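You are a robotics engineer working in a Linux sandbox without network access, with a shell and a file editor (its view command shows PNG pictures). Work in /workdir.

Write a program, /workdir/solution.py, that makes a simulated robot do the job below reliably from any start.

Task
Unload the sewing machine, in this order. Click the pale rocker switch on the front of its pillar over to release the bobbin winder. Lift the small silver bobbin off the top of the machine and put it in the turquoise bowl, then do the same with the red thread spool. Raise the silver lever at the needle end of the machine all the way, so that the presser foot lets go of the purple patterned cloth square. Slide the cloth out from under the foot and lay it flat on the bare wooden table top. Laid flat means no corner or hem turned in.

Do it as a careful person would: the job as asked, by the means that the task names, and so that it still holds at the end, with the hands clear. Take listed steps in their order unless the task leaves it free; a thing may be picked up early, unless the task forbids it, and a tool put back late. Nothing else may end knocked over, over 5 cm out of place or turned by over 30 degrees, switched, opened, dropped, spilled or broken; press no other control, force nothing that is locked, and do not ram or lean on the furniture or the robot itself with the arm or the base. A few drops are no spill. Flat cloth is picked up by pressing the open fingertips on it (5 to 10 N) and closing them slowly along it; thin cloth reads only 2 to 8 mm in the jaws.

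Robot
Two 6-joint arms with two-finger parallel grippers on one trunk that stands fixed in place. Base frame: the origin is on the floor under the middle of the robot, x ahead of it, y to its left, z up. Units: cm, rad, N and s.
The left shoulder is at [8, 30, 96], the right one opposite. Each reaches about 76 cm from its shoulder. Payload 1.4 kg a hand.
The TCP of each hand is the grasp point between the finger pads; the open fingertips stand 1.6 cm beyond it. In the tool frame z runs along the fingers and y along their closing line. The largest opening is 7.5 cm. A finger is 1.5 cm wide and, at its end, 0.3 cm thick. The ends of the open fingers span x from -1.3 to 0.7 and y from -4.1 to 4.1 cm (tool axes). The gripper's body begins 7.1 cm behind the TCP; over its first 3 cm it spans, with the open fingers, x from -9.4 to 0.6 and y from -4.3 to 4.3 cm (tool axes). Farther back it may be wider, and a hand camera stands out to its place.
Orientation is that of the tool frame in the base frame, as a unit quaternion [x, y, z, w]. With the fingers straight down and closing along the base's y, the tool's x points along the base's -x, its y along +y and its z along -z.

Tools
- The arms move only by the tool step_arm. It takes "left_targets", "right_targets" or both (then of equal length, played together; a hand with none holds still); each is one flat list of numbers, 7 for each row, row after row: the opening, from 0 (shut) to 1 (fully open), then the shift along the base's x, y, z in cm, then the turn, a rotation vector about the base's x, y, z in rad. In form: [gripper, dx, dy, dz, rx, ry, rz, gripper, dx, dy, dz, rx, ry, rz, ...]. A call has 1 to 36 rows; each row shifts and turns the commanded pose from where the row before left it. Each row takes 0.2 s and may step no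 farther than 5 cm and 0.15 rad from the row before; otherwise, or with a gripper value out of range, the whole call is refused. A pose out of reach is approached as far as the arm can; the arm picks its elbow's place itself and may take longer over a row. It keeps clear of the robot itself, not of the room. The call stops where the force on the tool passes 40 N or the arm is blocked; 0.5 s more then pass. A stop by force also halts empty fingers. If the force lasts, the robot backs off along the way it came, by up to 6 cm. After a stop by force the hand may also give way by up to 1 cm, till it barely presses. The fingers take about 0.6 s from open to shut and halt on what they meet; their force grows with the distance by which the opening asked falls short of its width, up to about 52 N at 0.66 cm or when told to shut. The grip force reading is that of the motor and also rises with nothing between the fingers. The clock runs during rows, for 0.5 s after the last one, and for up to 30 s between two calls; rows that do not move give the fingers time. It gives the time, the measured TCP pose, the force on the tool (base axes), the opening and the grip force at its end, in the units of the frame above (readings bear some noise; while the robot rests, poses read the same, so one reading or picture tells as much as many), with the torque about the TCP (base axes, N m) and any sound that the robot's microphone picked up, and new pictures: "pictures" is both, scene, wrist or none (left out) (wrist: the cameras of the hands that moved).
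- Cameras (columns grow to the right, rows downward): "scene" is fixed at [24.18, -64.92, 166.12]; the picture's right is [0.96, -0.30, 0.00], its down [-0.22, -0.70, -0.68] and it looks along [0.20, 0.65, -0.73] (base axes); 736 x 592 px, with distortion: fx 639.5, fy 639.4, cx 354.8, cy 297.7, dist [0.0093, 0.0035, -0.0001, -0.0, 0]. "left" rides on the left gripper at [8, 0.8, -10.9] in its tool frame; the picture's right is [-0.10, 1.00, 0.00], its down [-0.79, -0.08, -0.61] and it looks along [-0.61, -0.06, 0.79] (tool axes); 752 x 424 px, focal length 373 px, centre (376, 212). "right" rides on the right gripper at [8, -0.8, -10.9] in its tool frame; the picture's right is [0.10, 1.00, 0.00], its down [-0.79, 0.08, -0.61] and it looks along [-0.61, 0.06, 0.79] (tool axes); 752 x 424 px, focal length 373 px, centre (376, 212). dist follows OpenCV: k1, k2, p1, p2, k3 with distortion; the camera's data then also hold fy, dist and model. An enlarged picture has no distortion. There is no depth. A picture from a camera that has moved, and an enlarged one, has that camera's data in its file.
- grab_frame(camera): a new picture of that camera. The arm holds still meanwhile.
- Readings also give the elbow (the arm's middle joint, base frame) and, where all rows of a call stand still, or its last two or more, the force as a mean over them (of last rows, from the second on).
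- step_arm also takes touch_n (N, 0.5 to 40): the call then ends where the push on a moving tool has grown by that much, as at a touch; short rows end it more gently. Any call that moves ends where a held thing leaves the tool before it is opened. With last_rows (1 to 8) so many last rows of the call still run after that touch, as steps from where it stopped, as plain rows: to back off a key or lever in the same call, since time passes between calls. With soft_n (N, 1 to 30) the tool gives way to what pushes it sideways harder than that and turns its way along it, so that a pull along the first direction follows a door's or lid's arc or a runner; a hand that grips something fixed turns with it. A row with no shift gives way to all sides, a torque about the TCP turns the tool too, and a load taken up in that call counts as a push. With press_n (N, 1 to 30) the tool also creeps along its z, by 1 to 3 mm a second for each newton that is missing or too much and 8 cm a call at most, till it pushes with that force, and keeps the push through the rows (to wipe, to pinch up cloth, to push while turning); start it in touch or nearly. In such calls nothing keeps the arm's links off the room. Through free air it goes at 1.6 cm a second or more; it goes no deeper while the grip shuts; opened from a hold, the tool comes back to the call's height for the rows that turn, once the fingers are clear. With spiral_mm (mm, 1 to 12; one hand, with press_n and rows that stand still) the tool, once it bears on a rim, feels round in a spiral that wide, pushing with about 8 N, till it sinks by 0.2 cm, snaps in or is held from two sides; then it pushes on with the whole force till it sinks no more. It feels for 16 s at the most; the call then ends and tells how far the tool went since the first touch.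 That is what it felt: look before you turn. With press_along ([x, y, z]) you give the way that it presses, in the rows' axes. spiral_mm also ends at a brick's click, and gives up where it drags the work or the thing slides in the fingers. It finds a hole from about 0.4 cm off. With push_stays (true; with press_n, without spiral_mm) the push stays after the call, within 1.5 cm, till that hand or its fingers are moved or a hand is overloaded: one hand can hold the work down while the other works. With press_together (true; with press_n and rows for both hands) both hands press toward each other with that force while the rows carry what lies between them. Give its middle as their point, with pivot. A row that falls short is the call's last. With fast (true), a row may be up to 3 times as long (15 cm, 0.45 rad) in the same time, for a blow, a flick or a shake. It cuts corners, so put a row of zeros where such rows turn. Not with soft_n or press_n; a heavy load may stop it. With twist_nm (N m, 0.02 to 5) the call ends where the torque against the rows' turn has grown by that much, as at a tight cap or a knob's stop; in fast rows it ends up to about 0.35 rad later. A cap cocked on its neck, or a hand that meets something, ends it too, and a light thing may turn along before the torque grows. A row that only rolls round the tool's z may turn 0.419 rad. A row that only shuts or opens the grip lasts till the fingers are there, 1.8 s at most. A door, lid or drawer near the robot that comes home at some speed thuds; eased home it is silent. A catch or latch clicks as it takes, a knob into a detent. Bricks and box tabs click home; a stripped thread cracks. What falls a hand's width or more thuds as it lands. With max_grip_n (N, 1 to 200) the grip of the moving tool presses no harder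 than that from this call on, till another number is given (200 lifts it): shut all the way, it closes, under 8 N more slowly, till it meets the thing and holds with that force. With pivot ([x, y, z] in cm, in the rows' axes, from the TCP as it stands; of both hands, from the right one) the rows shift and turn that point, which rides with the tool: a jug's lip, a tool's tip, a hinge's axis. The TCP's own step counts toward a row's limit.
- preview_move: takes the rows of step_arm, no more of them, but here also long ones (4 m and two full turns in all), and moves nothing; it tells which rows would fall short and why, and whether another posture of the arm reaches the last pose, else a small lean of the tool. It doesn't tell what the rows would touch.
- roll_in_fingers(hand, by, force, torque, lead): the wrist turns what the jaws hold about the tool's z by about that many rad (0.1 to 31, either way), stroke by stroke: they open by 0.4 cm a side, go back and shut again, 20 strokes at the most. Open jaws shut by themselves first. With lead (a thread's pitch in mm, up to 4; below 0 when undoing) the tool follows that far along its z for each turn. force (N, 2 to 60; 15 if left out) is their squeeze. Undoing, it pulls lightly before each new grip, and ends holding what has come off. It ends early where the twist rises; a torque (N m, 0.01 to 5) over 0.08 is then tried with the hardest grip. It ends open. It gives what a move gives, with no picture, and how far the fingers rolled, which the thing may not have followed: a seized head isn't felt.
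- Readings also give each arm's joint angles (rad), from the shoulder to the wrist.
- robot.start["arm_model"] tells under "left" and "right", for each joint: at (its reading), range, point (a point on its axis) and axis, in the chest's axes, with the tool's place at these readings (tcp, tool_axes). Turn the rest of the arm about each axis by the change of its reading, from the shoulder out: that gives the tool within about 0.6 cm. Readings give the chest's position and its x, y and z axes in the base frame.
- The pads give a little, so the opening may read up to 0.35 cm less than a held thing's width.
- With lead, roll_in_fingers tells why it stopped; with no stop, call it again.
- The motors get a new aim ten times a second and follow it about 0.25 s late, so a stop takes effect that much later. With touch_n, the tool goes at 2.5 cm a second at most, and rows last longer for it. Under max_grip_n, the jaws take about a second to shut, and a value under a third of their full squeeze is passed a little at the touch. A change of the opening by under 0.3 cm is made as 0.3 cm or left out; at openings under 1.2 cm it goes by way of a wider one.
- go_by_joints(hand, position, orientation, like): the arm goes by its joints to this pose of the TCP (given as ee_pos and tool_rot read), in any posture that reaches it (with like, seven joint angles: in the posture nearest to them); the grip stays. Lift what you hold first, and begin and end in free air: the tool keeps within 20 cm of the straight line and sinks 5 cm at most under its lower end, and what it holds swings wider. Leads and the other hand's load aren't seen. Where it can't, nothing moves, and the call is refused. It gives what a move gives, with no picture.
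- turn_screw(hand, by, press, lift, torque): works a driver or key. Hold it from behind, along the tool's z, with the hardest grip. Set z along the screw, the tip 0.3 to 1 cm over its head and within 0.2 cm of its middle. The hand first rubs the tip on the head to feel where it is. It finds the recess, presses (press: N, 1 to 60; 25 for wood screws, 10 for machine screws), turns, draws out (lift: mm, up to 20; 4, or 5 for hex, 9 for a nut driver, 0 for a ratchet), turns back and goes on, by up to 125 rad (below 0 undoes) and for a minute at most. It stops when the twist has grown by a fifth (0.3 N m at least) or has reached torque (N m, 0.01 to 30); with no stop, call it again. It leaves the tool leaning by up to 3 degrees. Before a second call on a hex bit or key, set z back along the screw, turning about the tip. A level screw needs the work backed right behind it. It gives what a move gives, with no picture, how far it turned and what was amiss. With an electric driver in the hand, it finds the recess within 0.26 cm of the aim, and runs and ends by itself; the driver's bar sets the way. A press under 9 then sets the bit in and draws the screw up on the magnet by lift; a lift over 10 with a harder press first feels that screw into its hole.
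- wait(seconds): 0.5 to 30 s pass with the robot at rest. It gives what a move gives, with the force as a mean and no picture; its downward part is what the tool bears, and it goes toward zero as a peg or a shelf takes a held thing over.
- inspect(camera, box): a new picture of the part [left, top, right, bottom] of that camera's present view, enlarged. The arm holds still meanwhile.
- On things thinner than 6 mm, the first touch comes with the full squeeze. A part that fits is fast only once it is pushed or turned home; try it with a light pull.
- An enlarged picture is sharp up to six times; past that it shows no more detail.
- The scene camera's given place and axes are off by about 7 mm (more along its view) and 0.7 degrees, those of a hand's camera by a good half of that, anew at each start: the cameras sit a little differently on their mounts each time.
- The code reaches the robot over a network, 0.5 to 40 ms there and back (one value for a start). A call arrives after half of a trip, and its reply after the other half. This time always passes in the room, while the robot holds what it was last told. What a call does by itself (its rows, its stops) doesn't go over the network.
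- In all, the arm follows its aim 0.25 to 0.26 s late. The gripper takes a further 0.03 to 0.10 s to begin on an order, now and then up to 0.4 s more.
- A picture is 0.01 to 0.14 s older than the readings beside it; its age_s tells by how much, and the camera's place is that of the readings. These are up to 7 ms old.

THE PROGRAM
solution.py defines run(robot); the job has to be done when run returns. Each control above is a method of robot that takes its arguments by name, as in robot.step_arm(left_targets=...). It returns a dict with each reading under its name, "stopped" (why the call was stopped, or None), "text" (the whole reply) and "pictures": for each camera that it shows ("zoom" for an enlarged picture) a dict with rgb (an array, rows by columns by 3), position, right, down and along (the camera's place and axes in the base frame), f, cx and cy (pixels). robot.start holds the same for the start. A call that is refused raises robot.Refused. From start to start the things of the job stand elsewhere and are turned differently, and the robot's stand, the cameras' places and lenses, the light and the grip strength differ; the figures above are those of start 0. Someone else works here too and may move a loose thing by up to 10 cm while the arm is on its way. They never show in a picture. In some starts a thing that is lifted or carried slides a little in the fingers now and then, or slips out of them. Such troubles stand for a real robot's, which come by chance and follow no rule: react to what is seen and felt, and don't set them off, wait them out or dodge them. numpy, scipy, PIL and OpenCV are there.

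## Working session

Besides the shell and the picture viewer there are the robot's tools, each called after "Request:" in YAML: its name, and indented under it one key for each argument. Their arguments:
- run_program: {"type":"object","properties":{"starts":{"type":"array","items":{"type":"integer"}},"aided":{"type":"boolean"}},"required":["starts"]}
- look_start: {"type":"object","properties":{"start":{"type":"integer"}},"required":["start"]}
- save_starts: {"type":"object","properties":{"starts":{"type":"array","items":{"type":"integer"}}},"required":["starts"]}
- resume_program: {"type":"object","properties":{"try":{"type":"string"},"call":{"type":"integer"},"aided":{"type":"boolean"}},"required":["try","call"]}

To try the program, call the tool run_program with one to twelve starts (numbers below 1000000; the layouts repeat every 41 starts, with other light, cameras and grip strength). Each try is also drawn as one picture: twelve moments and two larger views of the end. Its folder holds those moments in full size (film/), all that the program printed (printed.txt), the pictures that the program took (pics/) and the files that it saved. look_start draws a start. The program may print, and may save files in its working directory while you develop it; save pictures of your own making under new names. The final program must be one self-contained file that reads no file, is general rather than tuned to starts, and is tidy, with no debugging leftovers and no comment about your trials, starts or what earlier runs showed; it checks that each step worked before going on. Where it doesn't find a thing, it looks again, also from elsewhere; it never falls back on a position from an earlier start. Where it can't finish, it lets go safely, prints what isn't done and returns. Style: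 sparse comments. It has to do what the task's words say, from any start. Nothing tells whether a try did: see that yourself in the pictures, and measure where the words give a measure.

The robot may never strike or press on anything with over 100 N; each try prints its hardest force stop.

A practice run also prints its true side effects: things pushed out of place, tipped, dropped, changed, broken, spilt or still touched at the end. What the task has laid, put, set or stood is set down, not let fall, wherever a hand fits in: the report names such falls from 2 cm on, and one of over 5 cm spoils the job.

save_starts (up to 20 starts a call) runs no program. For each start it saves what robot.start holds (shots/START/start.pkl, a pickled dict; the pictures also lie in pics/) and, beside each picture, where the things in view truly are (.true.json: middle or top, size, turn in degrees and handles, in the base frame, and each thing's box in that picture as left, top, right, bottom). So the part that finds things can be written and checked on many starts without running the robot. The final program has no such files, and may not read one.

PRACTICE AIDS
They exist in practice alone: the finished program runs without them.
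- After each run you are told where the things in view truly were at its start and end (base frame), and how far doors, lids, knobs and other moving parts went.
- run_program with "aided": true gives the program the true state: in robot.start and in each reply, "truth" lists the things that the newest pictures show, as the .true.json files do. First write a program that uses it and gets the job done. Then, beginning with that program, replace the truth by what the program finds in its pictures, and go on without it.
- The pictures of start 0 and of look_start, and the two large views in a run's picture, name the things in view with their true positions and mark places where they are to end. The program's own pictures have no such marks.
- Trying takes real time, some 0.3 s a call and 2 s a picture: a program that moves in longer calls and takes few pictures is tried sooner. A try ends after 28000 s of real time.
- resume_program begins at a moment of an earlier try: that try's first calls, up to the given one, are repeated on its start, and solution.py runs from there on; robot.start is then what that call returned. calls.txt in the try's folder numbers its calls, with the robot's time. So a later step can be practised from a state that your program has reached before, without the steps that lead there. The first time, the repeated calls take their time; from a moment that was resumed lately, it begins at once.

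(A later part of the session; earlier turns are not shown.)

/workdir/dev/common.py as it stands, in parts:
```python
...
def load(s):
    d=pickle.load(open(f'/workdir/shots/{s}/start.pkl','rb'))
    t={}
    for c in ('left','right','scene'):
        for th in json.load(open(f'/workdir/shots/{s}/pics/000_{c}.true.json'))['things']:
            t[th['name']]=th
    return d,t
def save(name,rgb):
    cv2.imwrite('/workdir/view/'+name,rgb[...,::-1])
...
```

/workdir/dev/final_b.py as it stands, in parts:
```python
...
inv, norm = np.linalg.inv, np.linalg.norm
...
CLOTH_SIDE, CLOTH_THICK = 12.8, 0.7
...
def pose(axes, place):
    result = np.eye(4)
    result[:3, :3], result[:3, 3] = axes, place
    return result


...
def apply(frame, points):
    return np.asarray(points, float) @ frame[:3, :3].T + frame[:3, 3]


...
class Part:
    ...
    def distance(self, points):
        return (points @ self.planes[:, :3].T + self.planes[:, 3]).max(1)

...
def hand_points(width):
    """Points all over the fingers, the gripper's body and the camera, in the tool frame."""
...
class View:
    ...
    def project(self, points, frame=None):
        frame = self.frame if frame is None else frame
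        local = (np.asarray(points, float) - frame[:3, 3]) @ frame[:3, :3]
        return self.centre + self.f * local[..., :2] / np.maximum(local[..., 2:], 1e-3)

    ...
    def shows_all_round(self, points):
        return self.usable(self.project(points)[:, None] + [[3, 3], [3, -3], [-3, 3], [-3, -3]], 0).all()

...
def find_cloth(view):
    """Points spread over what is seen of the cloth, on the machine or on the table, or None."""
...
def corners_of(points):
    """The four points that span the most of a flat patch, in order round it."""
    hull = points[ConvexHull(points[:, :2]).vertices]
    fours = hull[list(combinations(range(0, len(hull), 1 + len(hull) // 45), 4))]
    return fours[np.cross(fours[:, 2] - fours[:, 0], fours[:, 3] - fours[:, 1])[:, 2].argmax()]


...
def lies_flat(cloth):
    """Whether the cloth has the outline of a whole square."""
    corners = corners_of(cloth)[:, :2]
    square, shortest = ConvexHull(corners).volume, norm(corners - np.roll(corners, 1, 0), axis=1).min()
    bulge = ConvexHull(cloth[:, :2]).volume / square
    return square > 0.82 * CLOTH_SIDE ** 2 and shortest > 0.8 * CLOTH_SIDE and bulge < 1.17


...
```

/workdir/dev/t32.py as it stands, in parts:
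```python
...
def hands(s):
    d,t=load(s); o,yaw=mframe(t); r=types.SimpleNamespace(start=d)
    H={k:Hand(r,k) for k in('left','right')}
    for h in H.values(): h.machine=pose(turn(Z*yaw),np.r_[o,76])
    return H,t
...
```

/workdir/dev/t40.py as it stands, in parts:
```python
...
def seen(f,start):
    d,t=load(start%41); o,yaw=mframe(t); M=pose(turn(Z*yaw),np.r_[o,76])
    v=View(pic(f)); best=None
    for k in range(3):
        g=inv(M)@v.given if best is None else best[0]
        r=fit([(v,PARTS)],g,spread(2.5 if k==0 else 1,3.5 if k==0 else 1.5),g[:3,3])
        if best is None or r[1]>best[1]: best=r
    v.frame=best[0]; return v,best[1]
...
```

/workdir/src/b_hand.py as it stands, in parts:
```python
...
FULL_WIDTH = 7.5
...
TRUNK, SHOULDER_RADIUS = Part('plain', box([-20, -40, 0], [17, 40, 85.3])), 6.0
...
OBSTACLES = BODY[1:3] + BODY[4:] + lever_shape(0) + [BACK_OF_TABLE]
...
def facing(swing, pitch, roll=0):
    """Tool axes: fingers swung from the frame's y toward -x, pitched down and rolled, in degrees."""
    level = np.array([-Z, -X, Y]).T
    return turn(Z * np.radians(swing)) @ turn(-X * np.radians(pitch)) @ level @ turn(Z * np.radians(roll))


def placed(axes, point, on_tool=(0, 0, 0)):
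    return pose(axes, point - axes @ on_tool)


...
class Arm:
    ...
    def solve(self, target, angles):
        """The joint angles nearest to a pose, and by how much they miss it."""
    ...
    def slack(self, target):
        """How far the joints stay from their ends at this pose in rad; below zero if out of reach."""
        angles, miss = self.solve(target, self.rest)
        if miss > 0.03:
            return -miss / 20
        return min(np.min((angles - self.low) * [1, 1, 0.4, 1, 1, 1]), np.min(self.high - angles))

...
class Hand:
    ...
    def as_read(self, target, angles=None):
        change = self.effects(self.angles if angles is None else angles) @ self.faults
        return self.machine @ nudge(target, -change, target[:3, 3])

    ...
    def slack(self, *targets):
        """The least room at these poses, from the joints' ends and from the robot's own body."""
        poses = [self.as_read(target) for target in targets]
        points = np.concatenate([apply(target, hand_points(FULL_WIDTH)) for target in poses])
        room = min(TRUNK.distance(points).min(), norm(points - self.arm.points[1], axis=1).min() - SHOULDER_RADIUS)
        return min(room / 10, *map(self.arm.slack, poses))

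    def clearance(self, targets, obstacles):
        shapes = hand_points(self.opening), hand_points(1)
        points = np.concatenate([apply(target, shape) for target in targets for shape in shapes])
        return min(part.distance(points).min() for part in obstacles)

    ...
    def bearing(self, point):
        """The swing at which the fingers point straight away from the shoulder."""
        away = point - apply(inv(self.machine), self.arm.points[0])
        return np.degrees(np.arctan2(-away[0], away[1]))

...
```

```bash
cd /workdir && cat src/b_hand.py; cat dev/t40.py; cat dev/t41.py
```

```text
# ------------------------------------------------------------------ moving

FULL_WIDTH = 7.5
TIP, TOE = np.array([0.0, 0.0, 1.5]), np.array([0.66, 0.0, 1.4])
TRUNK, SHOULDER_RADIUS = Part('plain', box([-20, -40, 0], [17, 40, 85.3])), 6.0
BACK_OF_TABLE = Part('plain', box([-58, 8.2, 0], [-30, 19.8, 15]))
OBSTACLES = BODY[1:3] + BODY[4:] + lever_shape(0) + [BACK_OF_TABLE]
STIFFNESS = np.array([80, 80, 80, 10, 10, 10])
JOINT_DOUBT = np.diag(np.radians([1, 1.5, 1.5, 2, 2, 2.5]) ** 2)
MACHINE_DOUBT, LOCAL_DOUBT = spread([2, 2, 1], [0.5, 0.5, 2]), spread(0.3, 0.6)


def facing(swing, pitch, roll=0):
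    """Tool axes: fingers swung from the frame's y toward -x, pitched down and rolled, in degrees."""
    level = np.array([-Z, -X, Y]).T
    return turn(Z * np.radians(swing)) @ turn(-X * np.radians(pitch)) @ level @ turn(Z * np.radians(roll))


def placed(axes, point, on_tool=(0, 0, 0)):
    return pose(axes, point - axes @ on_tool)


def between(start, end):
    return np.r_[end[:3, 3] - start[:3, 3], rotvec(end[:3, :3] @ start[:3, :3].T)]


def pieces(step, cm, rad):
    return int(max(norm(step[:3]) / cm, norm(step[3:]) / rad)) + 1


def rows_between(start, end):
    step = between(start, end)
    count = pieces(step, 4.9, 0.145)
    return [step / count] * count


class Arm:
    """The joint model, to tell what a hand can reach and to allow for friction."""

    def __init__(self, start, side):
        model, joints = start['arm_model'][side], [0, 1, 3, 4, 5, 6]
        chest = pose(np.array(start['chest axes']).T, start['chest position'])
        self.rest = np.array(model['at'])[joints]
        self.low, self.high = np.array(model['range'])[joints].T
        self.points = apply(chest, np.array(model['point'])[joints])
        self.axes = np.array(model['axis'])[joints] @ chest[:3, :3].T
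        self.tool = chest @ pose(turn(rotvec(np.array(model['tool_axes']).T)), model['tcp'])
        upper, lower = np.diff(self.points[1:4], axis=0)
        self.low[2] = self.rest[2] - np.arccos(upper @ lower / norm(upper) / norm(lower)) + 0.05

    def forward(self, angles):
        link, points, axes = np.eye(4), [], []
        for point, axis, spin in zip(self.points, self.axes, turn(self.axes * (angles - self.rest)[:, None])):
            points.append(apply(link, point))
            axes.append(link[:3, :3] @ axis)
            link = link @ pose(spin, point - spin @ point)
        return link @ self.tool, np.array(points), np.array(axes)

    def solve(self, target, angles):
        """The joint angles nearest to a pose, and by how much they miss it."""
        for _ in range(40):
            tool, points, axes = self.forward(angles)
            error = between(tool, target) * [1, 1, 1, 20, 20, 20]
            if norm(error) < 0.005:
                break
            gain = np.c_[np.cross(axes, tool[:3, 3] - points), 20 * axes].T
            step = np.linalg.solve(gain.T @ gain + np.eye(6), gain.T @ error)
            angles = np.clip(angles + step * min(1, 0.4 / np.abs(step).max()), self.low, self.high)
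        return angles, norm(error)

    def slack(self, target):
        """How far the joints stay from their ends at this pose in rad; below zero if out of reach."""
        angles, miss = self.solve(target, self.rest)
        if miss > 0.03:
            return -miss / 20
        return min(np.min((angles - self.low) * [1, 1, 0.4, 1, 1, 1]), np.min(self.high - angles))

    def give(self, angles, force):
        """How far each joint yields in rad when the fingertips push with that force."""
        tool, points, axes = self.forward(angles)
        return np.cross(axes, apply(tool, TIP) - points) @ force / 100 / STIFFNESS

    def friction(self, place):
        """How far each joint trails its command in rad; at the shoulder that grows with the reach."""
        return np.array([3.3, 0.18 * norm((place - self.points[1])[:2]), 7, 7, 3.3, 4.5]) / 1000


class Hand:
    """One hand, moved in the machine's frame, with what its camera has shown of its true pose."""

    def __init__(self, robot, side):
        self.robot, self.side, self.arm = robot, side, Arm(robot.start, side)
        self.lag, self.slid, self.give, self.stickiness = np.zeros(6), np.zeros(6), np.zeros(6), np.ones(6)
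        self.note(robot.start)
        self.mount = self.given_mount = inv(self.reading) @ View(robot.start['pictures'][side]).given
        self.machine, self.looked, self.shots = np.eye(4), self.reading, []
        self.faults, self.doubt = np.zeros(18), block_diag(JOINT_DOUBT, MACHINE_DOUBT, LOCAL_DOUBT)
        self.opening, self.holding, self.heard = FULL_WIDTH, 0.0, ''

    def note(self, reply):
        self.reply = reply
        axes = Rotation.from_quat(reply[self.side + '_tool_rot']).as_matrix()
        self.reading = pose(axes, reply[self.side + '_ee_pos'])
        self.width = reply[self.side + '_grip_width']
        self.angles = self.arm.solve(self.reading, np.delete(reply[self.side + '_joint angles'], 2))[0]

    def effects(self, angles):
        """How the tool's pose is changed by the faults: offsets of the joints and of the machine, and a local rest."""
        tool, points, axes = self.arm.forward(angles)
        inward = inv(self.machine)
        place, points, axes = apply(inward, tool[:3, 3]), apply(inward, points), axes @ self.machine[:3, :3]
        whole = np.eye(6)
        whole[:3, 3:] = np.cross(np.eye(3), place).T
        return np.c_[np.c_[np.cross(axes, place - points), axes].T, whole, np.eye(6)]

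    def placing(self, reading, angles=None):
        read = inv(self.machine) @ reading
        return nudge(read, self.effects(self.angles if angles is None else angles) @ self.faults, read[:3, 3])

    def as_read(self, target, angles=None):
        change = self.effects(self.angles if angles is None else angles) @ self.faults
        return self.machine @ nudge(target, -change, target[:3, 3])

    @property
    def tool(self):
        return self.placing(self.reading)

    def slack(self, *targets):
        """The least room at these poses, from the joints' ends and from the robot's own body."""
        poses = [self.as_read(target) for target in targets]
        points = np.concatenate([apply(target, hand_points(FULL_WIDTH)) for target in poses])
        room = min(TRUNK.distance(points).min(), norm(points - self.arm.points[1], axis=1).min() - SHOULDER_RADIUS)
        return min(room / 10, *map(self.arm.slack, poses))

    def clearance(self, targets, obstacles):
        shapes = hand_points(self.opening), hand_points(1)
        points = np.concatenate([apply(target, shape) for target in targets for shape in shapes])
        return min(part.distance(points).min() for part in obstacles)

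    def choose(self, options, poses, enough=0.15, obstacles=()):
        """The first option whose poses are well within reach and clear of the obstacles, else the best one."""
        rated = []
        for option in options:
            targets = poses(*option)
            room = self.clearance(targets, obstacles) / 10 if obstacles else 1
            rated.append((min(room, self.slack(*targets)), option))
            if rated[-1][0] > enough:
                break
        room, option = max(rated, key=lambda item: item[0])
        dlog('  chose %.2f' % room, np.round(option, 1))  #DEV
        if room < -0.05:
            raise Unfinished('the hand cannot get there')
        return option

    def watch(self, point, distance, angles):
        """Go to where the camera has the point in plain view, ahead of the fingers."""
        def poses(swing, pitch):
            return [placed(facing(swing, pitch), point, apply(self.mount, distance * (Z - 0.25 * Y)))]
        angles = angles + [(self.bearing(point), pitch) for pitch in (70, 60, 50, 42)]
        self.move(*poses(*self.choose(angles, poses, 0.2, OBSTACLES)), within=2.0)

    def bearing(self, point):
        """The swing at which the fingers point straight away from the shoulder."""
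        away = point - apply(inv(self.machine), self.arm.points[0])
        return np.degrees(np.arctan2(-away[0], away[1]))

    def error(self, target):
        tool = self.tool
        return target[:3, 3] - tool[:3, 3], np.degrees(norm(rotvec(target[:3, :3] @ tool[:3, :3].T)))

    def play(self, steps, openings=None, **options):
        openings = np.full(len(steps), self.opening) if openings is None else openings
        rows = np.c_[openings / FULL_WIDTH, steps].ravel().tolist()
        self.note(self.robot.step_arm(**{self.side + '_targets': rows}, **options))
        dev_step(self, steps, options)  #DEV
        stopped = self.reply['stopped']
        self.heard += str(self.reply.get('heard') or '')
        if stopped:
            self.unwind()
        if self.holding and (self.width < self.holding or 'left the tool' in str(stopped)):
            self.holding = 0.0
            raise Slipped
        return stopped

    def travel(self, *targets, pace=3.0, free=True, **options):
        """Go through the poses on straight lines, each joint led by its lag; in free air a stop is an error."""
        steps, last, angles, lag = [], self.tool, self.angles, self.lag
        aim = self.arm.forward(angles + lag)[0]
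        for target in targets:
            way = between(last, target)
            count = pieces(way, pace, 0.1)
            for part in np.arange(1, count + 1)[:, None] / count * way:
                read = self.as_read(nudge(last, part, last[:3, 3]), angles)
                ahead, band = self.arm.solve(read, angles)[0], self.stickiness * self.arm.friction(read[:3, 3])
                angles, lag = ahead, np.clip(0.4 * lag + (ahead - angles) * band / 0.001, -band, band)
                aim, before = self.arm.forward(angles + lag)[0], aim
                steps += rows_between(before, aim)
            last = target
        steps += [np.zeros(6)] * 2
        for first in range(0, len(steps), 36):
            stopped = self.play(steps[first:first + 36], **options)
            if stopped and free:
                raise Blocked
            if stopped:
                return stopped
        short = angles - self.angles
        if free:
            lesson = np.clip(short / band, -1, 1) * (lag - self.slid) / band * (np.abs(lag) > 0.9 * band)
            self.stickiness = np.clip(self.stickiness * (1 + [0.04, 0.12, 0.04, 0, 0, 0] * lesson), 0.6, 2.2)
        self.slid = np.where(np.abs(lag) > 0.9 * band, lag, self.slid)
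        self.lag = np.clip(lag + short, -band, band) if free else lag + short
        dlog('      err', self.error(targets[-1])[0], 'dq', 1e3 * short.round(4), 'lag', (1e3 * self.lag).round(), self.stickiness[:3])  #DEV
        return None

    def lean(self, force, rows=4, steady=False):
        """Push with that force where the fingertips bear, leading the soft joints so that they don't skid."""
        force = self.machine[:3, :3] @ force
        last, self.give = self.give, self.arm.give(self.angles, force)
        aims = [self.arm.forward(self.angles + give)[0] for give in np.linspace(last, self.give, rows + 1)]
        steps = [row for start, end in zip(aims, aims[1:]) for row in rows_between(start, end)]
        options = dict(press_n=norm(force), press_along=list(force / norm(force))) if steady else {}
        return self.play(steps + [np.zeros(6)] * 2, **options)

    def unwind(self):
        """Note that the hand has caught up with its command."""
        self.lag, self.give = np.zeros(6), np.zeros(6)

    def next_aim(self, goal, within):
        """Where to go to get nearer to the goal, or None if the hand is near enough."""
        gap, angle = self.error(goal)
        trimmed = self.trimmed(gap)
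        if angle > 4 or norm(gap) > max(1.4, within) or norm(between(trimmed, goal)[:3]) > max(0.35, within):
            return goal
        return trimmed if norm(self.error(trimmed)[0]) > within else None

    def move(self, *targets, pace=3.0, within=0.6):
        """Travel, then make up for what the soft joints have left over."""
        if len(targets) > 1:
            self.travel(*targets, pace=pace)
        for _ in range(6):
            aim = self.next_aim(targets[-1], within)
            if aim is None:
                break
            self.travel(aim, pace=pace)
            if 'out of reach' in self.reply['text']:
                break

    def back_off(self):
        """Draw back from whatever the hand has run into."""
        tool = self.tool
        self.travel(shift(Z - 5 * tool[:3, 2]) @ tool, pace=1.5, free=False)

    def trimmed(self, gap):
        """The pose shifted by about that much with the light joints, since the shoulder sticks and slips."""
        tool, points, axes = self.arm.forward(self.angles)
        gain = np.cross(axes, tool[:3, 3] - points).T
        damping = np.diag([20, 1e4, 18, 3, 4, 20]) ** 2
        change = np.linalg.solve(gain.T @ gain + damping, gain.T @ self.machine[:3, :3] @ gap)
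        return self.placing(self.arm.forward(self.angles + change)[0])

    def grip(self, opening, **options):
        self.opening = opening
        self.play([np.zeros(6)] * 3, **options)
        return self.width

    def stroke(self, force, start, end):
        """Press the fingertips down and move them slowly from one opening to another."""
        for _ in range(3):
            self.lean(-Z * force)
            stopped = self.play([np.zeros(6)] * 14, np.r_[np.linspace(start, end, 12), end, end], max_grip_n=200)
            if not (stopped or 'out of reach' in self.reply['text']) or abs(self.width - end) < 0.8:
                break
            self.unwind()
            start = self.opening = self.width
        self.opening = end
        self.lean(np.zeros(3))
        return self.width

    def release(self, opening):
        self.holding = 0.0
        self.grip(opening)

    def silhouette(self):
        """Solids round the arm's links and the hand, in the base frame."""
        points, cube = self.arm.forward(self.angles)[1], box([-4, -4, -4], [4, 4, 4], 2.5)
        links = [np.r_[a + cube, b + cube] for a, b in zip(points, points[1:])]
        return links + [apply(self.reading, hand_points(FULL_WIDTH))]

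    def picture(self, held=()):
        view = View(self.robot.grab_frame(camera=self.side)['pictures'][self.side])
        side = max(4.6, self.width / 2 + 2.6)
        own = [part.points for part in finger_shapes(self.width)] + [box([-9, -side, -8], [0.9, side, -5.9])]
        view.free[view.cover(own + list(held), self.mount)] = 0
        view.frame = self.tool @ self.mount
        return view

    def look(self, parts, held=(), others=()):
        """A picture with its camera placed on the parts' outline; the hand's pose is set right by it."""
        kept = np.exp(-0.05 - norm(between(self.looked, self.reading) * [1, 1, 1, 20, 20, 20]) / 40)
        fade, effects = np.r_[np.ones(12), np.full(6, kept)], self.effects(self.angles)
        self.faults, self.doubt, self.looked = self.faults * fade, self.doubt * np.outer(fade, fade), self.reading
        self.doubt[12:, 12:] += (1 - kept ** 2) * LOCAL_DOUBT
        view, tool, prior = self.picture(held), self.tool, effects @ self.doubt @ effects.T
        frame, support, left = fit([(view, parts)], view.frame, prior, tool[:3, 3], others)
        if support < 0.55:
            more = spread(0.8, 2)
            wider = fit([(view, parts)], view.frame, prior + more, tool[:3, 3], others)
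            if wider[1] > max(support + 0.12, 0.45):
                frame, support, left = wider
                prior, self.doubt[12:, 12:] = prior + more, self.doubt[12:, 12:] + more
        change = between(tool, frame @ inv(self.mount))
        view.fitted = support > min(0.3 + 0.2 * norm(change[:3]), 0.55) and len(Edges(view, frame, parts, others)) > 40
        if view.fitted:
            gain = self.doubt @ effects.T @ inv(prior)
            self.faults += gain @ change
            self.doubt -= gain @ (prior - left) @ gain.T
            view.frame = frame
        view.support, view.prior = support, prior  #DEV
        dev_look(self, view, parts, support, tool)  #DEV
        return view

    def guide(self, target, parts, within=0.15, tries=5, others=()):
        """Move to a pose by sight; tells whether the hand was seen to be there."""
        for _ in range(tries):
            self.move(target, pace=1.5, within=0.7 * within)
            if self.look(parts, (), others).fitted and self.next_aim(target, within) is None:
                return True
        return False

    def calibrate(self):
        """Find how the camera sits on the hand from the outline of the fingers, here and where it was done before."""
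        for opening in (FULL_WIDTH, 2.5):
            self.grip(opening)
            view = View(self.robot.grab_frame(camera=self.side)['pictures'][self.side])
            view.free[320:] = 0
            self.shots.insert(0, (view, finger_shapes(self.width)))
        given, best = self.given_mount, (self.mount, 0.25)
        prior = spread(0.35, 0.3) + spread_along(given, 0.8)
        for first in range(len(self.shots)):
            found = fit(self.shots[first:] + self.shots[:first], given, prior, given[:3, 3])
            best = max(best, found, key=lambda item: item[1])
        mount, support = best[:2]  #DEV
        dev_mount(self, self.shots[:2], mount, support)  #DEV
        self.mount = best[0]
from lib import *
import json
def pic(f):
    j=json.load(open(f[:-4]+'.json')); j=j.get('camera',j) if isinstance(j.get('camera'),dict) else j
    j['rgb']=cv2.imread(f)[...,::-1].copy(); return j
PARTS=BODY+rocker_shape(-8)+lever_shape(0)
def seen(f,start):
    d,t=load(start%41); o,yaw=mframe(t); M=pose(turn(Z*yaw),np.r_[o,76])
    v=View(pic(f)); best=None
    for k in range(3):
        g=inv(M)@v.given if best is None else best[0]
        r=fit([(v,PARTS)],g,spread(2.5 if k==0 else 1,3.5 if k==0 else 1.5),g[:3,3])
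        if best is None or r[1]>best[1]: best=r
    v.frame=best[0]; return v,best[1]
if __name__=='__main__':
    out={}
    for d in sorted(glob.glob('/workdir/runs/057_*')):
        s=int(d.split('start')[1]); fs=sorted(glob.glob(d+'/pics/*_left.png'))
        for f in ([fs[-1]] if s!=832 else [d+f'/pics/{n}_left.png' for n in (155,177,199,213,234,254)]):
            v,q=seen(f,s); c=find_cloth(v); out[f'{s}_{f[-12:-9]}']=c; k=corners_of(c); A=ConvexHull(k[:,:2]).volume
            print(s,f[-12:-9],'q%.2f'%q,'quad %.3f hull/quad %.3f'%(A/CLOTH_SIDE**2,ConvexHull(c[:,:2]).volume/A),norm(k-np.roll(k,1,0),axis=1))
    pickle.dump(out,open('/workdir/dev/cloths.pkl','wb'))
from t32 import *
def trial(h,point,dist,aim,sw):
    angles=[(sw + more, pitch) for pitch in (85, 75, 65, 55) for more in (0, -15)]+[(h.bearing(point),p) for p in (70,60,50,42)]
    out=[]
    for a in angles:
        T=placed(facing(*a), point, apply(h.mount, dist * (Z - aim * Y)))
        out.append((min(h.clearance([T],OBSTACLES)/10,h.slack(T)),a,T))
        if out[-1][0]>0.2: break
    return max(out,key=lambda o:o[0])
for s in LAY:
    H,t=hands(s); h=H['left']; d,_=load(s); v=View(d['pictures']['left'])
    side=6.35; own=[p.points for p in finger_shapes(7.5)]+[box([-9,-side,-8],[0.9,side,-5.9])]
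    v.free[v.cover(own,h.mount)]=0
    D=cv2.distanceTransform(np.pad(v.free,1),cv2.DIST_L2,3)[1:-1,1:-1]
    line=''
    for dist,aim in ((36,.28),(39,.25),(39,.22)):
        r0,a0,_=trial(h,FOOT,dist,aim,-30)
        p=np.array([-32,-4.5,0.7]); r,a,T=trial(h,p,dist,aim,-30); m=[]
        for yaw in range(0,90,15):
            sq=p+np.array([[x,y,0] for x in np.linspace(-6.4,6.4,9) for y in np.linspace(-6.4,6.4,9)])@turn(Z*np.radians(yaw)).T
            px=v.project(sq,T@h.mount); m.append(v.pick(D,px).min())
        line+=' | %.2f %s %.2f %s margin %2.0f-%2.0f'%(r0,np.round(a0).astype(int),r,np.round(a).astype(int),min(m),max(m))
    print('%2d'%s,line)
```

```bash
cd /workdir && python3 -c "
from PIL import Image
fs=[152,154,156,158,160,162]
im=Image.new('RGB',(752*2,424*3))
for i,f in enumerate(fs):
    im.paste(Image.open('runs/064_start1238/pics/%d_left.png'%f),(752*(i%2),424*(i//2)))
im.save('view/a.png')
"; ls runs/064_start1238
```

```text
calls.txt
film
film.png
pics
printed.txt
solution.py
```

View /workdir/view/a.png

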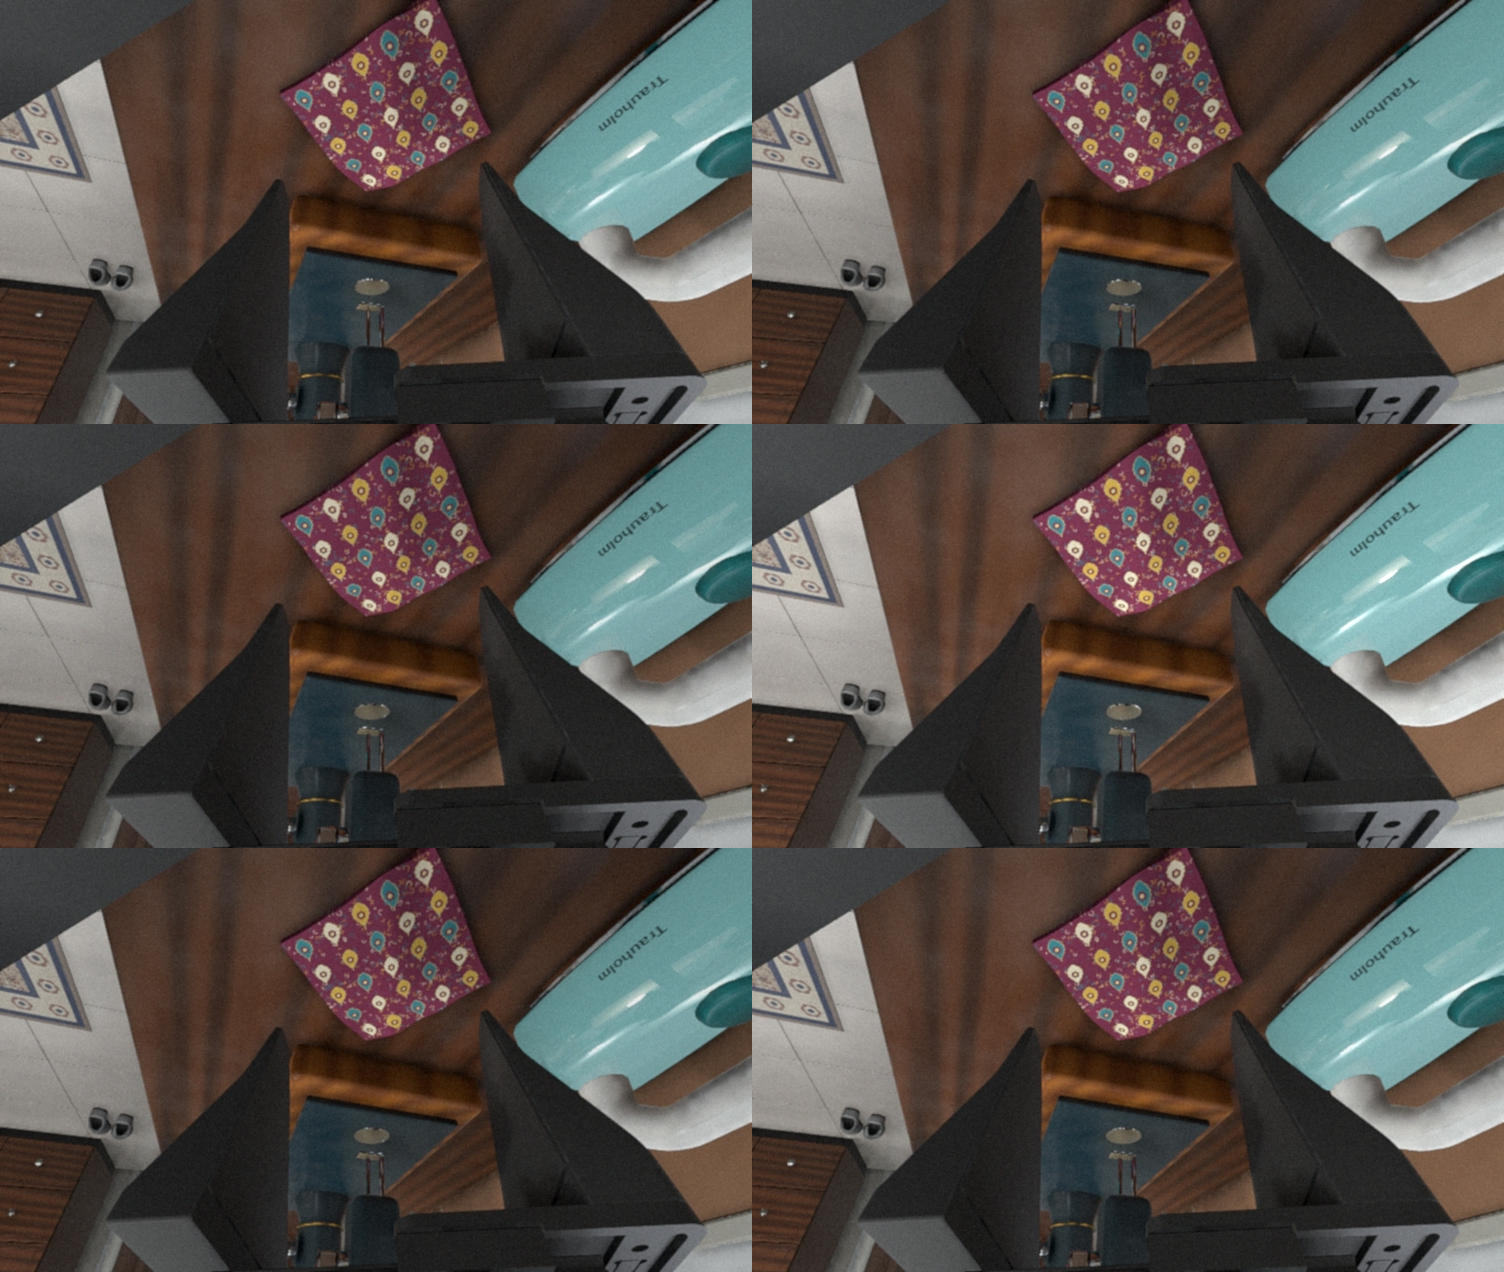

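View /workdir/runs/064_start1238/film.png

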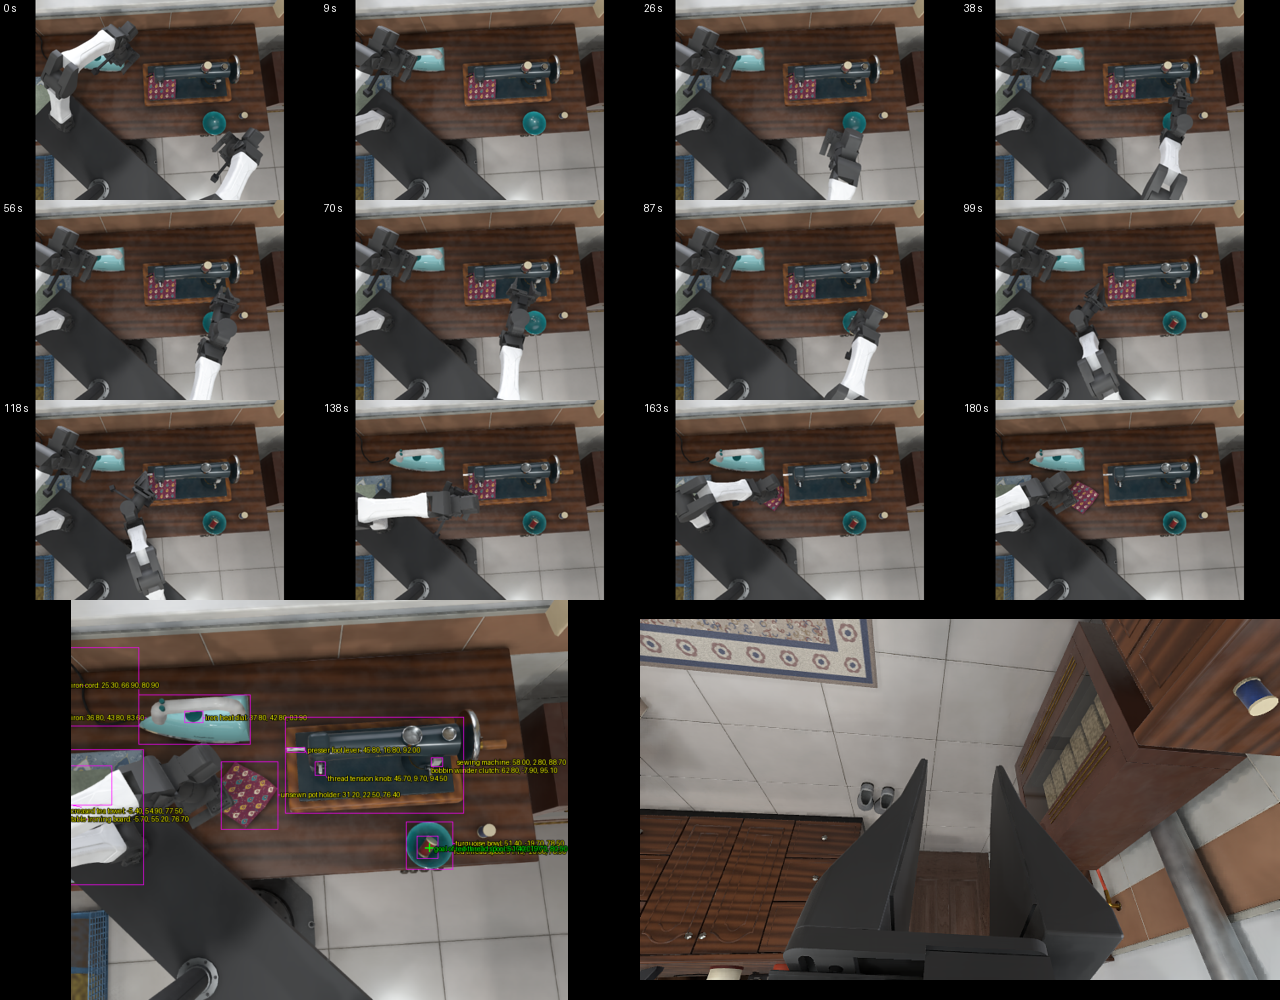

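```bash
cd /workdir && cat dev/lib.py | head -40; cat dev/t32.py; cd dev; cat > t42.py <<'E'
from t40 import *
for n in (152,154,156,158,160,162):
    v,q=seen(f'/workdir/runs/064_start1238/pics/{n}_left.png',1238); c=find_cloth(v); k=corners_of(c)
    A=ConvexHull(k[:,:2]).volume
    print(n,'q%.2f'%q,c.mean(0),v.project(c.mean(0)),'dist',norm(c.mean(0)-v.frame[:3,3]),'whole',v.shows_all_round(c),'flat',lies_flat(c),'quad %.3f hull/quad %.3f'%(A/CLOTH_SIDE**2,ConvexHull(c[:,:2]).volume/A),norm(k-np.roll(k,1,0),axis=1), v.frame[:3,3])
E
python3 t42.py; python3 t41.py
```

```text
import sys,glob,time; sys.path.insert(0,'/workdir/dev')
from common import *
exec(''.join(l for f in sorted(glob.glob('/workdir/src/[a-y]_*.py')) for l in open(f) if not (l.rstrip().endswith('#DEV') and ('dlog' in l or 'dev_' in l))))
np.set_printoptions(precision=2,suppress=True,linewidth=200)
def rv(run,n):
    d=pickle.load(open(sorted(glob.glob(f'/workdir/runs/{run}*'),key=len)[0]+f'/v{n:03d}.pkl','rb'))
    g=d['given']; rgb=cv2.imdecode(d['png'],1)
    v=View(dict(rgb=rgb,f=d['f'],cx=d['centre'][0]+.5,cy=d['centre'][1]+.5,right=g[:3,0],down=g[:3,1],along=g[:3,2],position=g[:3,3]))
    v.frame=d['frame']; v.free=np.unpackbits(d['free'])[:v.free.size].reshape(v.free.shape); v.name=d['name']; return v
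def draw(v,parts,frame=None,z=1,crop=None,name='',others=()):
    im=cv2.resize(gam(v.raw,0.75),None,fx=z,fy=z,interpolation=cv2.INTER_CUBIC)
    if len(parts):
        E=Edges(v,v.frame if frame is None else frame,parts,others,4)
        if len(E):
            m,s=E.match(3)
            for p,a,b in zip(E.pixels,m,s): cv2.circle(im,tuple(((p+.5)*z-.5).round().astype(int)),1,(0,255,0) if abs(a)<1.5 and b>0.3 else (255,0,255),-1)
    if v.size[0]==752: im=im[::-1,::-1]
    if crop: im=im[int(crop[1]*z):int(crop[3]*z),int(crop[0]*z):int(crop[2]*z)]
    return label(im,name)
def unpack(d):
    g = d['given']
    v = View(dict(rgb=cv2.imdecode(d['jpg'], 1), f=d['f'], cx=d['centre'][0] + .5, cy=d['centre'][1] + .5, right=g[:3, 0], down=g[:3, 1], along=g[:3, 2], position=g[:3, 3]))
    v.frame, v.free = d['frame'], np.unpackbits(d['free'])[:v.free.size].reshape(v.free.shape)
    return v
def state(run,name):
    s=pickle.load(open(f'/workdir/runs/{run}/state_{name}.pkl','rb')); s['before']=[unpack(d) for d in s['before']]; return s
from lib import *
import types
def hands(s):
    d,t=load(s); o,yaw=mframe(t); r=types.SimpleNamespace(start=d)
    H={k:Hand(r,k) for k in('left','right')}
    for h in H.values(): h.machine=pose(turn(Z*yaw),np.r_[o,76])
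    return H,t
LAY=[0,1,4,6,8,27,40,23,30]
def rate(h,point,dist,angles):
    out=[]
    for a in angles:
        T=[placed(facing(*a), point, apply(h.mount, dist * (Z - 0.28 * Y)))]
        out.append((min(h.clearance(T,OBSTACLES)/10,h.slack(*T)),a))
        if out[-1][0]>0.2: break
    return max(out)
if __name__=='__main__':
  for s in LAY:
    H,t=hands(s); h=H['left']
    print(s,h.machine[:2,3])
    for point in (FOOT,np.array([-13,-2,6]),[-24,-4,2],[-31,-3,0.7],[-36,-8,0],[-24,-12,0]):
        print('   ',np.array(point),' '.join('%5.2f %-10s'%rate(h,np.array(point,float),36,[(sw + more, pitch) for pitch in (85, 75, 65) for more in (0, -15)]) for sw in (-30,-10,-45,0,-20)))
152 q0.63 [-34.32  -5.69   0.7 ] [390.54 102.41] dist 29.68144209647034 whole False flat True quad 0.938 hull/quad 1.131 [11.77 12.59 12.91 12.39] [-50.35 -13.05  24.57]
154 q0.64 [-34.35  -5.64   0.7 ] [390.92 103.48] dist 29.71134064695204 whole False flat True quad 0.944 hull/quad 1.123 [11.86 12.51 12.88 12.58] [-50.45 -13.03  24.56]
156 q0.63 [-34.33  -5.63   0.7 ] [390.79 103.63] dist 29.781536035086205 whole False flat True quad 0.944 hull/quad 1.127 [11.95 12.47 12.95 12.47] [-50.39 -13.07  24.65]
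158 q0.63 [-34.34  -5.65   0.7 ] [390.6  103.39] dist 29.686868700695975 whole False flat True quad 0.934 hull/quad 1.132 [11.93 12.5  12.69 12.44] [-50.38 -13.06  24.56]
160 q0.64 [-34.34  -5.62   0.7 ] [390.88 103.69] dist 29.69486607677969 whole False flat True quad 0.940 hull/quad 1.129 [12.03 12.49 12.54 12.64] [-50.41 -13.04  24.55]
162 q0.64 [-34.34  -5.66   0.7 ] [390.75 103.93] dist 29.72711899676116 whole False flat True quad 0.944 hull/quad 1.128 [12.02 12.51 12.87 12.42] [-50.45 -13.04  24.57]
 0  | 0.38 [-45  65] 0.21 [-45  85] margin  4-25 | 0.38 [-45  65] 0.28 [-30  75] margin 19-37 | 0.42 [-45  65] 0.31 [-30  75] margin 15-33
 1  | 0.33 [-45  55] 0.28 [-30  75] margin 11-31 | 0.38 [-45  55] 0.23 [-30  75] margin 26-34 | 0.41 [-45  55] 0.27 [-30  75] margin 20-33
 4  | 0.24 [-30  65] 0.21 [-45  85] margin  4-26 | 0.38 [-45  65] 0.23 [-45  75] margin 22-33 | 0.22 [-30  65] 0.22 [-30  75] margin 17-31
 6  | 0.34 [-30  65] 0.21 [-30  85] margin  4-27 | 0.30 [-30  65] 0.30 [-30  75] margin 25-33 | 0.35 [-30  65] 0.32 [-30  75] margin 20-32
 8  | 0.20 [-45  75] 0.28 [-30  75] margin 11-32 | 0.29 [-30  65] 0.23 [-61  70] margin 26-38 | 0.33 [-30  65] 0.21 [-45  75] margin 20-32
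27  | 0.22 [-45  65] 0.30 [-30  75] margin 11-32 | 0.22 [-45  65] 0.23 [-30  75] margin 24-36 | 0.28 [-45  65] 0.26 [-30  75] margin 20-31
40  | 0.21 [-45  65] 0.37 [-30  75] margin 11-31 | 0.27 [-45  65] 0.31 [-30  75] margin 22-33 | 0.31 [-45  65] 0.34 [-30  75] margin 16-30
23  | 0.44 [-30  55] 0.28 [-30  75] margin 11-32 | 0.50 [-30  55] 0.27 [-30  75] margin 24-34 | 0.24 [-30  65] 0.32 [-30  75] margin 17-32
30  | 0.25 [-45  55] 0.24 [-30  75] margin 11-32 | 0.25 [-30  55] 0.25 [-30  75] margin 24-36 | 0.28 [-30  55] 0.31 [-30  75] margin 20-31
```

```bash
cd /workdir && python3 -c "
from PIL import Image
fs=[53,56,73,81,83,85]
im=Image.new('RGB',(752*2,424*3))
for i,f in enumerate(fs):
    im.paste(Image.open('runs/064_start1238/pics/%03d_right.png'%f),(752*(i%2),424*(i//2)))
im.save('view/b.png')
"; ls runs/064_start1238/film
```

```text
00_0s.png
01_9s.png
02_26s.png
03_38s.png
04_56s.png
05_70s.png
06_87s.png
07_99s.png
08_118s.png
09_138s.png
10_163s.png
11_180s.png
```

View /workdir/view/b.png

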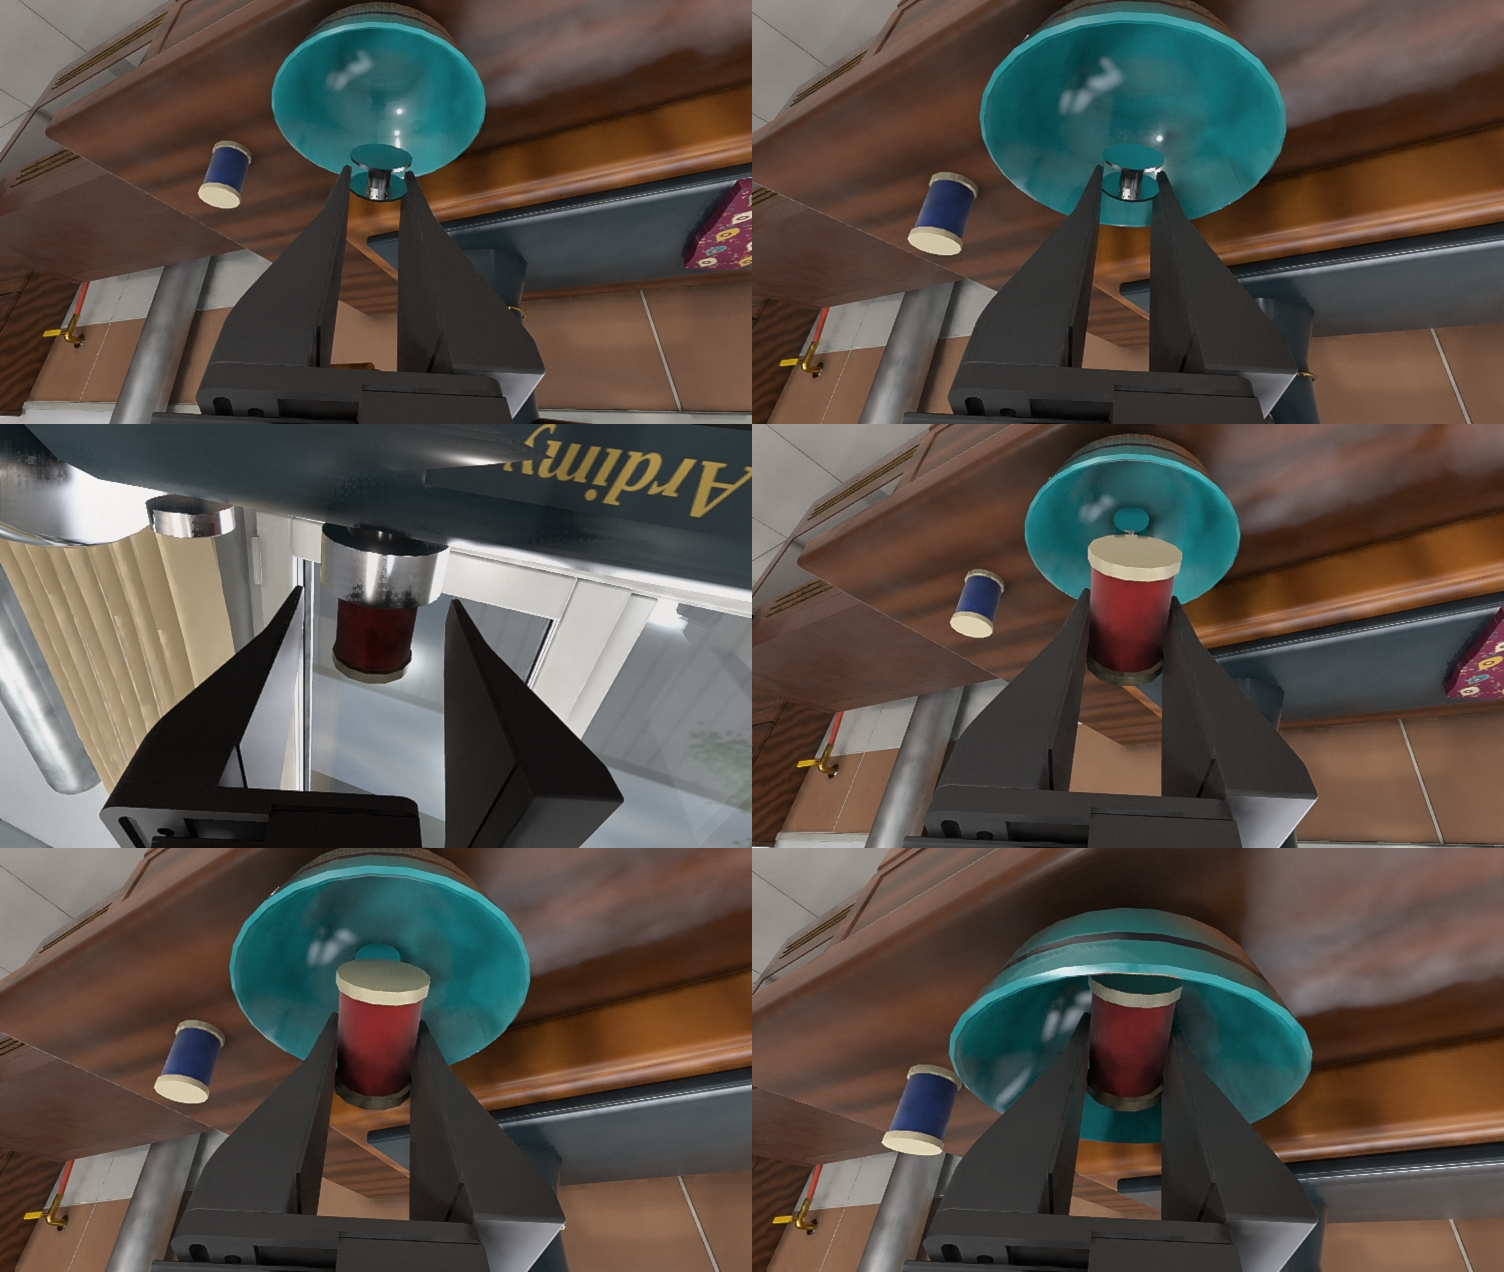

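```bash
cd /workdir/dev; cat > t43.py <<'E'
from t32 import *
import json
H,t=hands(8); h=H['left']
print(h.machine, apply(inv(h.machine),h.arm.points[1]))
point=np.array([-34.3,-5.7,0.7])
for sw in (-30,-10,-45,0,-20):
    angles=[(sw + more, pitch) for pitch in (85, 75, 65, 55) for more in (0, -15)]+[(h.bearing(point),p) for p in (70,60,50,42)]
    for a in angles:
        T=placed(facing(*a), point, apply(h.mount, 39 * (Z - .25 * Y)))
        R=h.as_read(T); q,miss=h.arm.solve(R,h.arm.rest)
        pts=apply(R,hand_points(FULL_WIDTH))
        print(np.round(a),'clear %.1f slack %.2f arm %.2f trunk %.1f sh %.1f'%(h.clearance([T],OBSTACLES),h.slack(T),h.arm.slack(R),TRUNK.distance(pts).min(),norm(pts-h.arm.points[1],axis=1).min()),q,'cam',(T@h.mount)[:3,3],'tcp',R[:3,3])
    break
for n in (134,152,154,156,162):
    j=json.load(open(f'/workdir/runs/064_start1238/pics/{n}_left.json')); j=j.get('camera',j) if isinstance(j.get('camera'),dict) else j
    G=pose(np.c_[j['right'],j['down'],j['along']],j['position']); T=inv(h.machine)@G@inv(h.mount)
    z=T[:3,2]; print(n,(inv(h.machine)@G)[:3,3],'swing',np.degrees(np.arctan2(-z[0],z[1])),'pitch',np.degrees(np.arcsin(-z[2])),'tcp',(G@inv(h.mount))[:3,3],h.arm.solve(G@inv(h.mount),h.arm.rest))
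print(h.arm.low,h.arm.high)
E
python3 t43.py
```

```text
[[ 0.71  0.71  0.   58.  ]
 [-0.71  0.71  0.    2.8 ]
 [ 0.    0.    1.   76.  ]
 [ 0.    0.    0.    1.  ]] [-54.59 -16.12  20.  ]
[-30  85] clear 14.4 slack 0.06 arm 0.06 trunk 14.8 sh 12.0 [ 0.45 -0.34  1.94  1.47  1.63  0.71] cam [-45.19 -21.52  36.02] tcp [ 19.64  21.23 101.74]
[-45  85] clear 13.5 slack 0.07 arm 0.07 trunk 14.8 sh 11.9 [ 0.35 -0.38  1.97  1.47  1.6   0.35] cam [-48.91 -18.16  36.02] tcp [ 19.52  23.9  101.74]
[-30  75] clear 16.4 slack 0.11 arm 0.11 trunk 12.6 sh 8.7 [ 0.8  -0.55  2.14  1.43  1.8   1.05] cam [-48.11 -26.58  32.16] tcp [15.59 20.14 99.59]
[-45  75] clear 14.8 slack 0.12 arm 0.12 trunk 12.6 sh 7.6 [ 0.58 -0.68  2.19  1.41  1.71  0.57] cam [-53.04 -22.29  32.16] tcp [15.32 23.9  99.59]
[-30  65] clear 20.6 slack 0.07 arm 0.07 trunk 9.7 sh 6.7 [ 1.32 -0.6   2.28  1.47  2.01  1.58] cam [-50.65 -30.98  27.34] tcp [11.96 19.17 96.75]
[-45  65] clear 17.5 slack -0.29 arm 0.04 trunk 9.7 sh 3.1 [ 1.18 -0.89  2.36  1.49  1.97  1.14] cam [-56.64 -25.89  27.34] tcp [11.57 23.9  96.75]
[-30  55] clear 22.9 slack -0.07 arm -0.07 trunk 6.3 sh 6.3 [ 1.78 -0.44  2.39  1.51  2.11  2.06] cam [-52.74 -34.59  21.71] tcp [ 8.86 18.34 93.29]
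[-45  55] clear 20.8 slack -0.52 arm -0.25 trunk 6.3 sh 0.8 [ 2.12 -0.73  2.5   1.54  2.09  2.06] cam [-59.58 -28.83  21.71] tcp [ 8.36 23.9  93.29]
[-61.  70.] clear 13.4 slack 0.11 arm 0.14 trunk 11.2 sh 7.1 [ 0.16 -0.91  2.31  1.39  1.53 -0.12] cam [-59.28 -17.6   29.86] tcp [14.29 28.46 98.25]
[-61.  60.] clear 14.7 slack -0.22 arm -0.15 trunk 8.1 sh 3.8 [-0.84 -1.18  2.45  1.54  1.1  -1.07] cam [-63.36 -19.83  24.62] tcp [10.94 29.45 95.09]
[-61.  50.] clear 16.9 slack -0.25 arm -0.14 trunk 4.4 sh 3.5 [ 0.45 -1.54  2.57  1.54  1.68  0.13] cam [-66.57 -21.58  18.65] tcp [ 8.16 30.26 91.37]
[-61.  42.] clear 18.4 slack -0.38 arm -0.38 trunk 1.2 sh 3.1 [ 0.38 -1.54  2.65  1.54  1.64  0.06] cam [-68.46 -22.61  13.47] tcp [ 6.42 30.78 88.06]
134 [-26.45 -14.59   6.3 ] swing -48.77911200148177 pitch 23.543820714916233 tcp [42.21  9.71 85.25] (array([ 0.7 ,  0.32,  2.52, -0.77,  2.15,  0.3 ]), np.float64(0.0022395014881179728))
152 [-50.11 -12.85  24.85] swing -60.32894756039696 pitch 74.12694080206727 tcp [23.41 25.1  92.43] (array([ 0.29, -0.44,  2.38,  0.93,  1.58, -0.05]), np.float64(4.686690443020553e-05))
154 [-50.16 -12.88  24.87] swing -60.34344420947706 pitch 74.2112625835816 tcp [23.35 25.11 92.43] (array([ 0.29, -0.44,  2.38,  0.93,  1.58, -0.05]), np.float64(4.77447267761079e-05))
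156 [-50.16 -12.88  24.87] swing -60.3512598823612 pitch 74.21510355934275 tcp [23.35 25.11 92.43] (array([ 0.29, -0.44,  2.38,  0.93,  1.58, -0.05]), np.float64(4.770995160977334e-05))
162 [-50.18 -12.87  24.85] swing -60.224789321492885 pitch 74.20236156644256 tcp [23.34 25.14 92.41] (array([ 0.29, -0.44,  2.38,  0.93,  1.58, -0.05]), np.float64(4.773689542657661e-05))
[-2.58 -1.54  0.29 -1.54  0.03 -2.06] [3.02 2.06 3.05 1.54 3.11 2.06]
```

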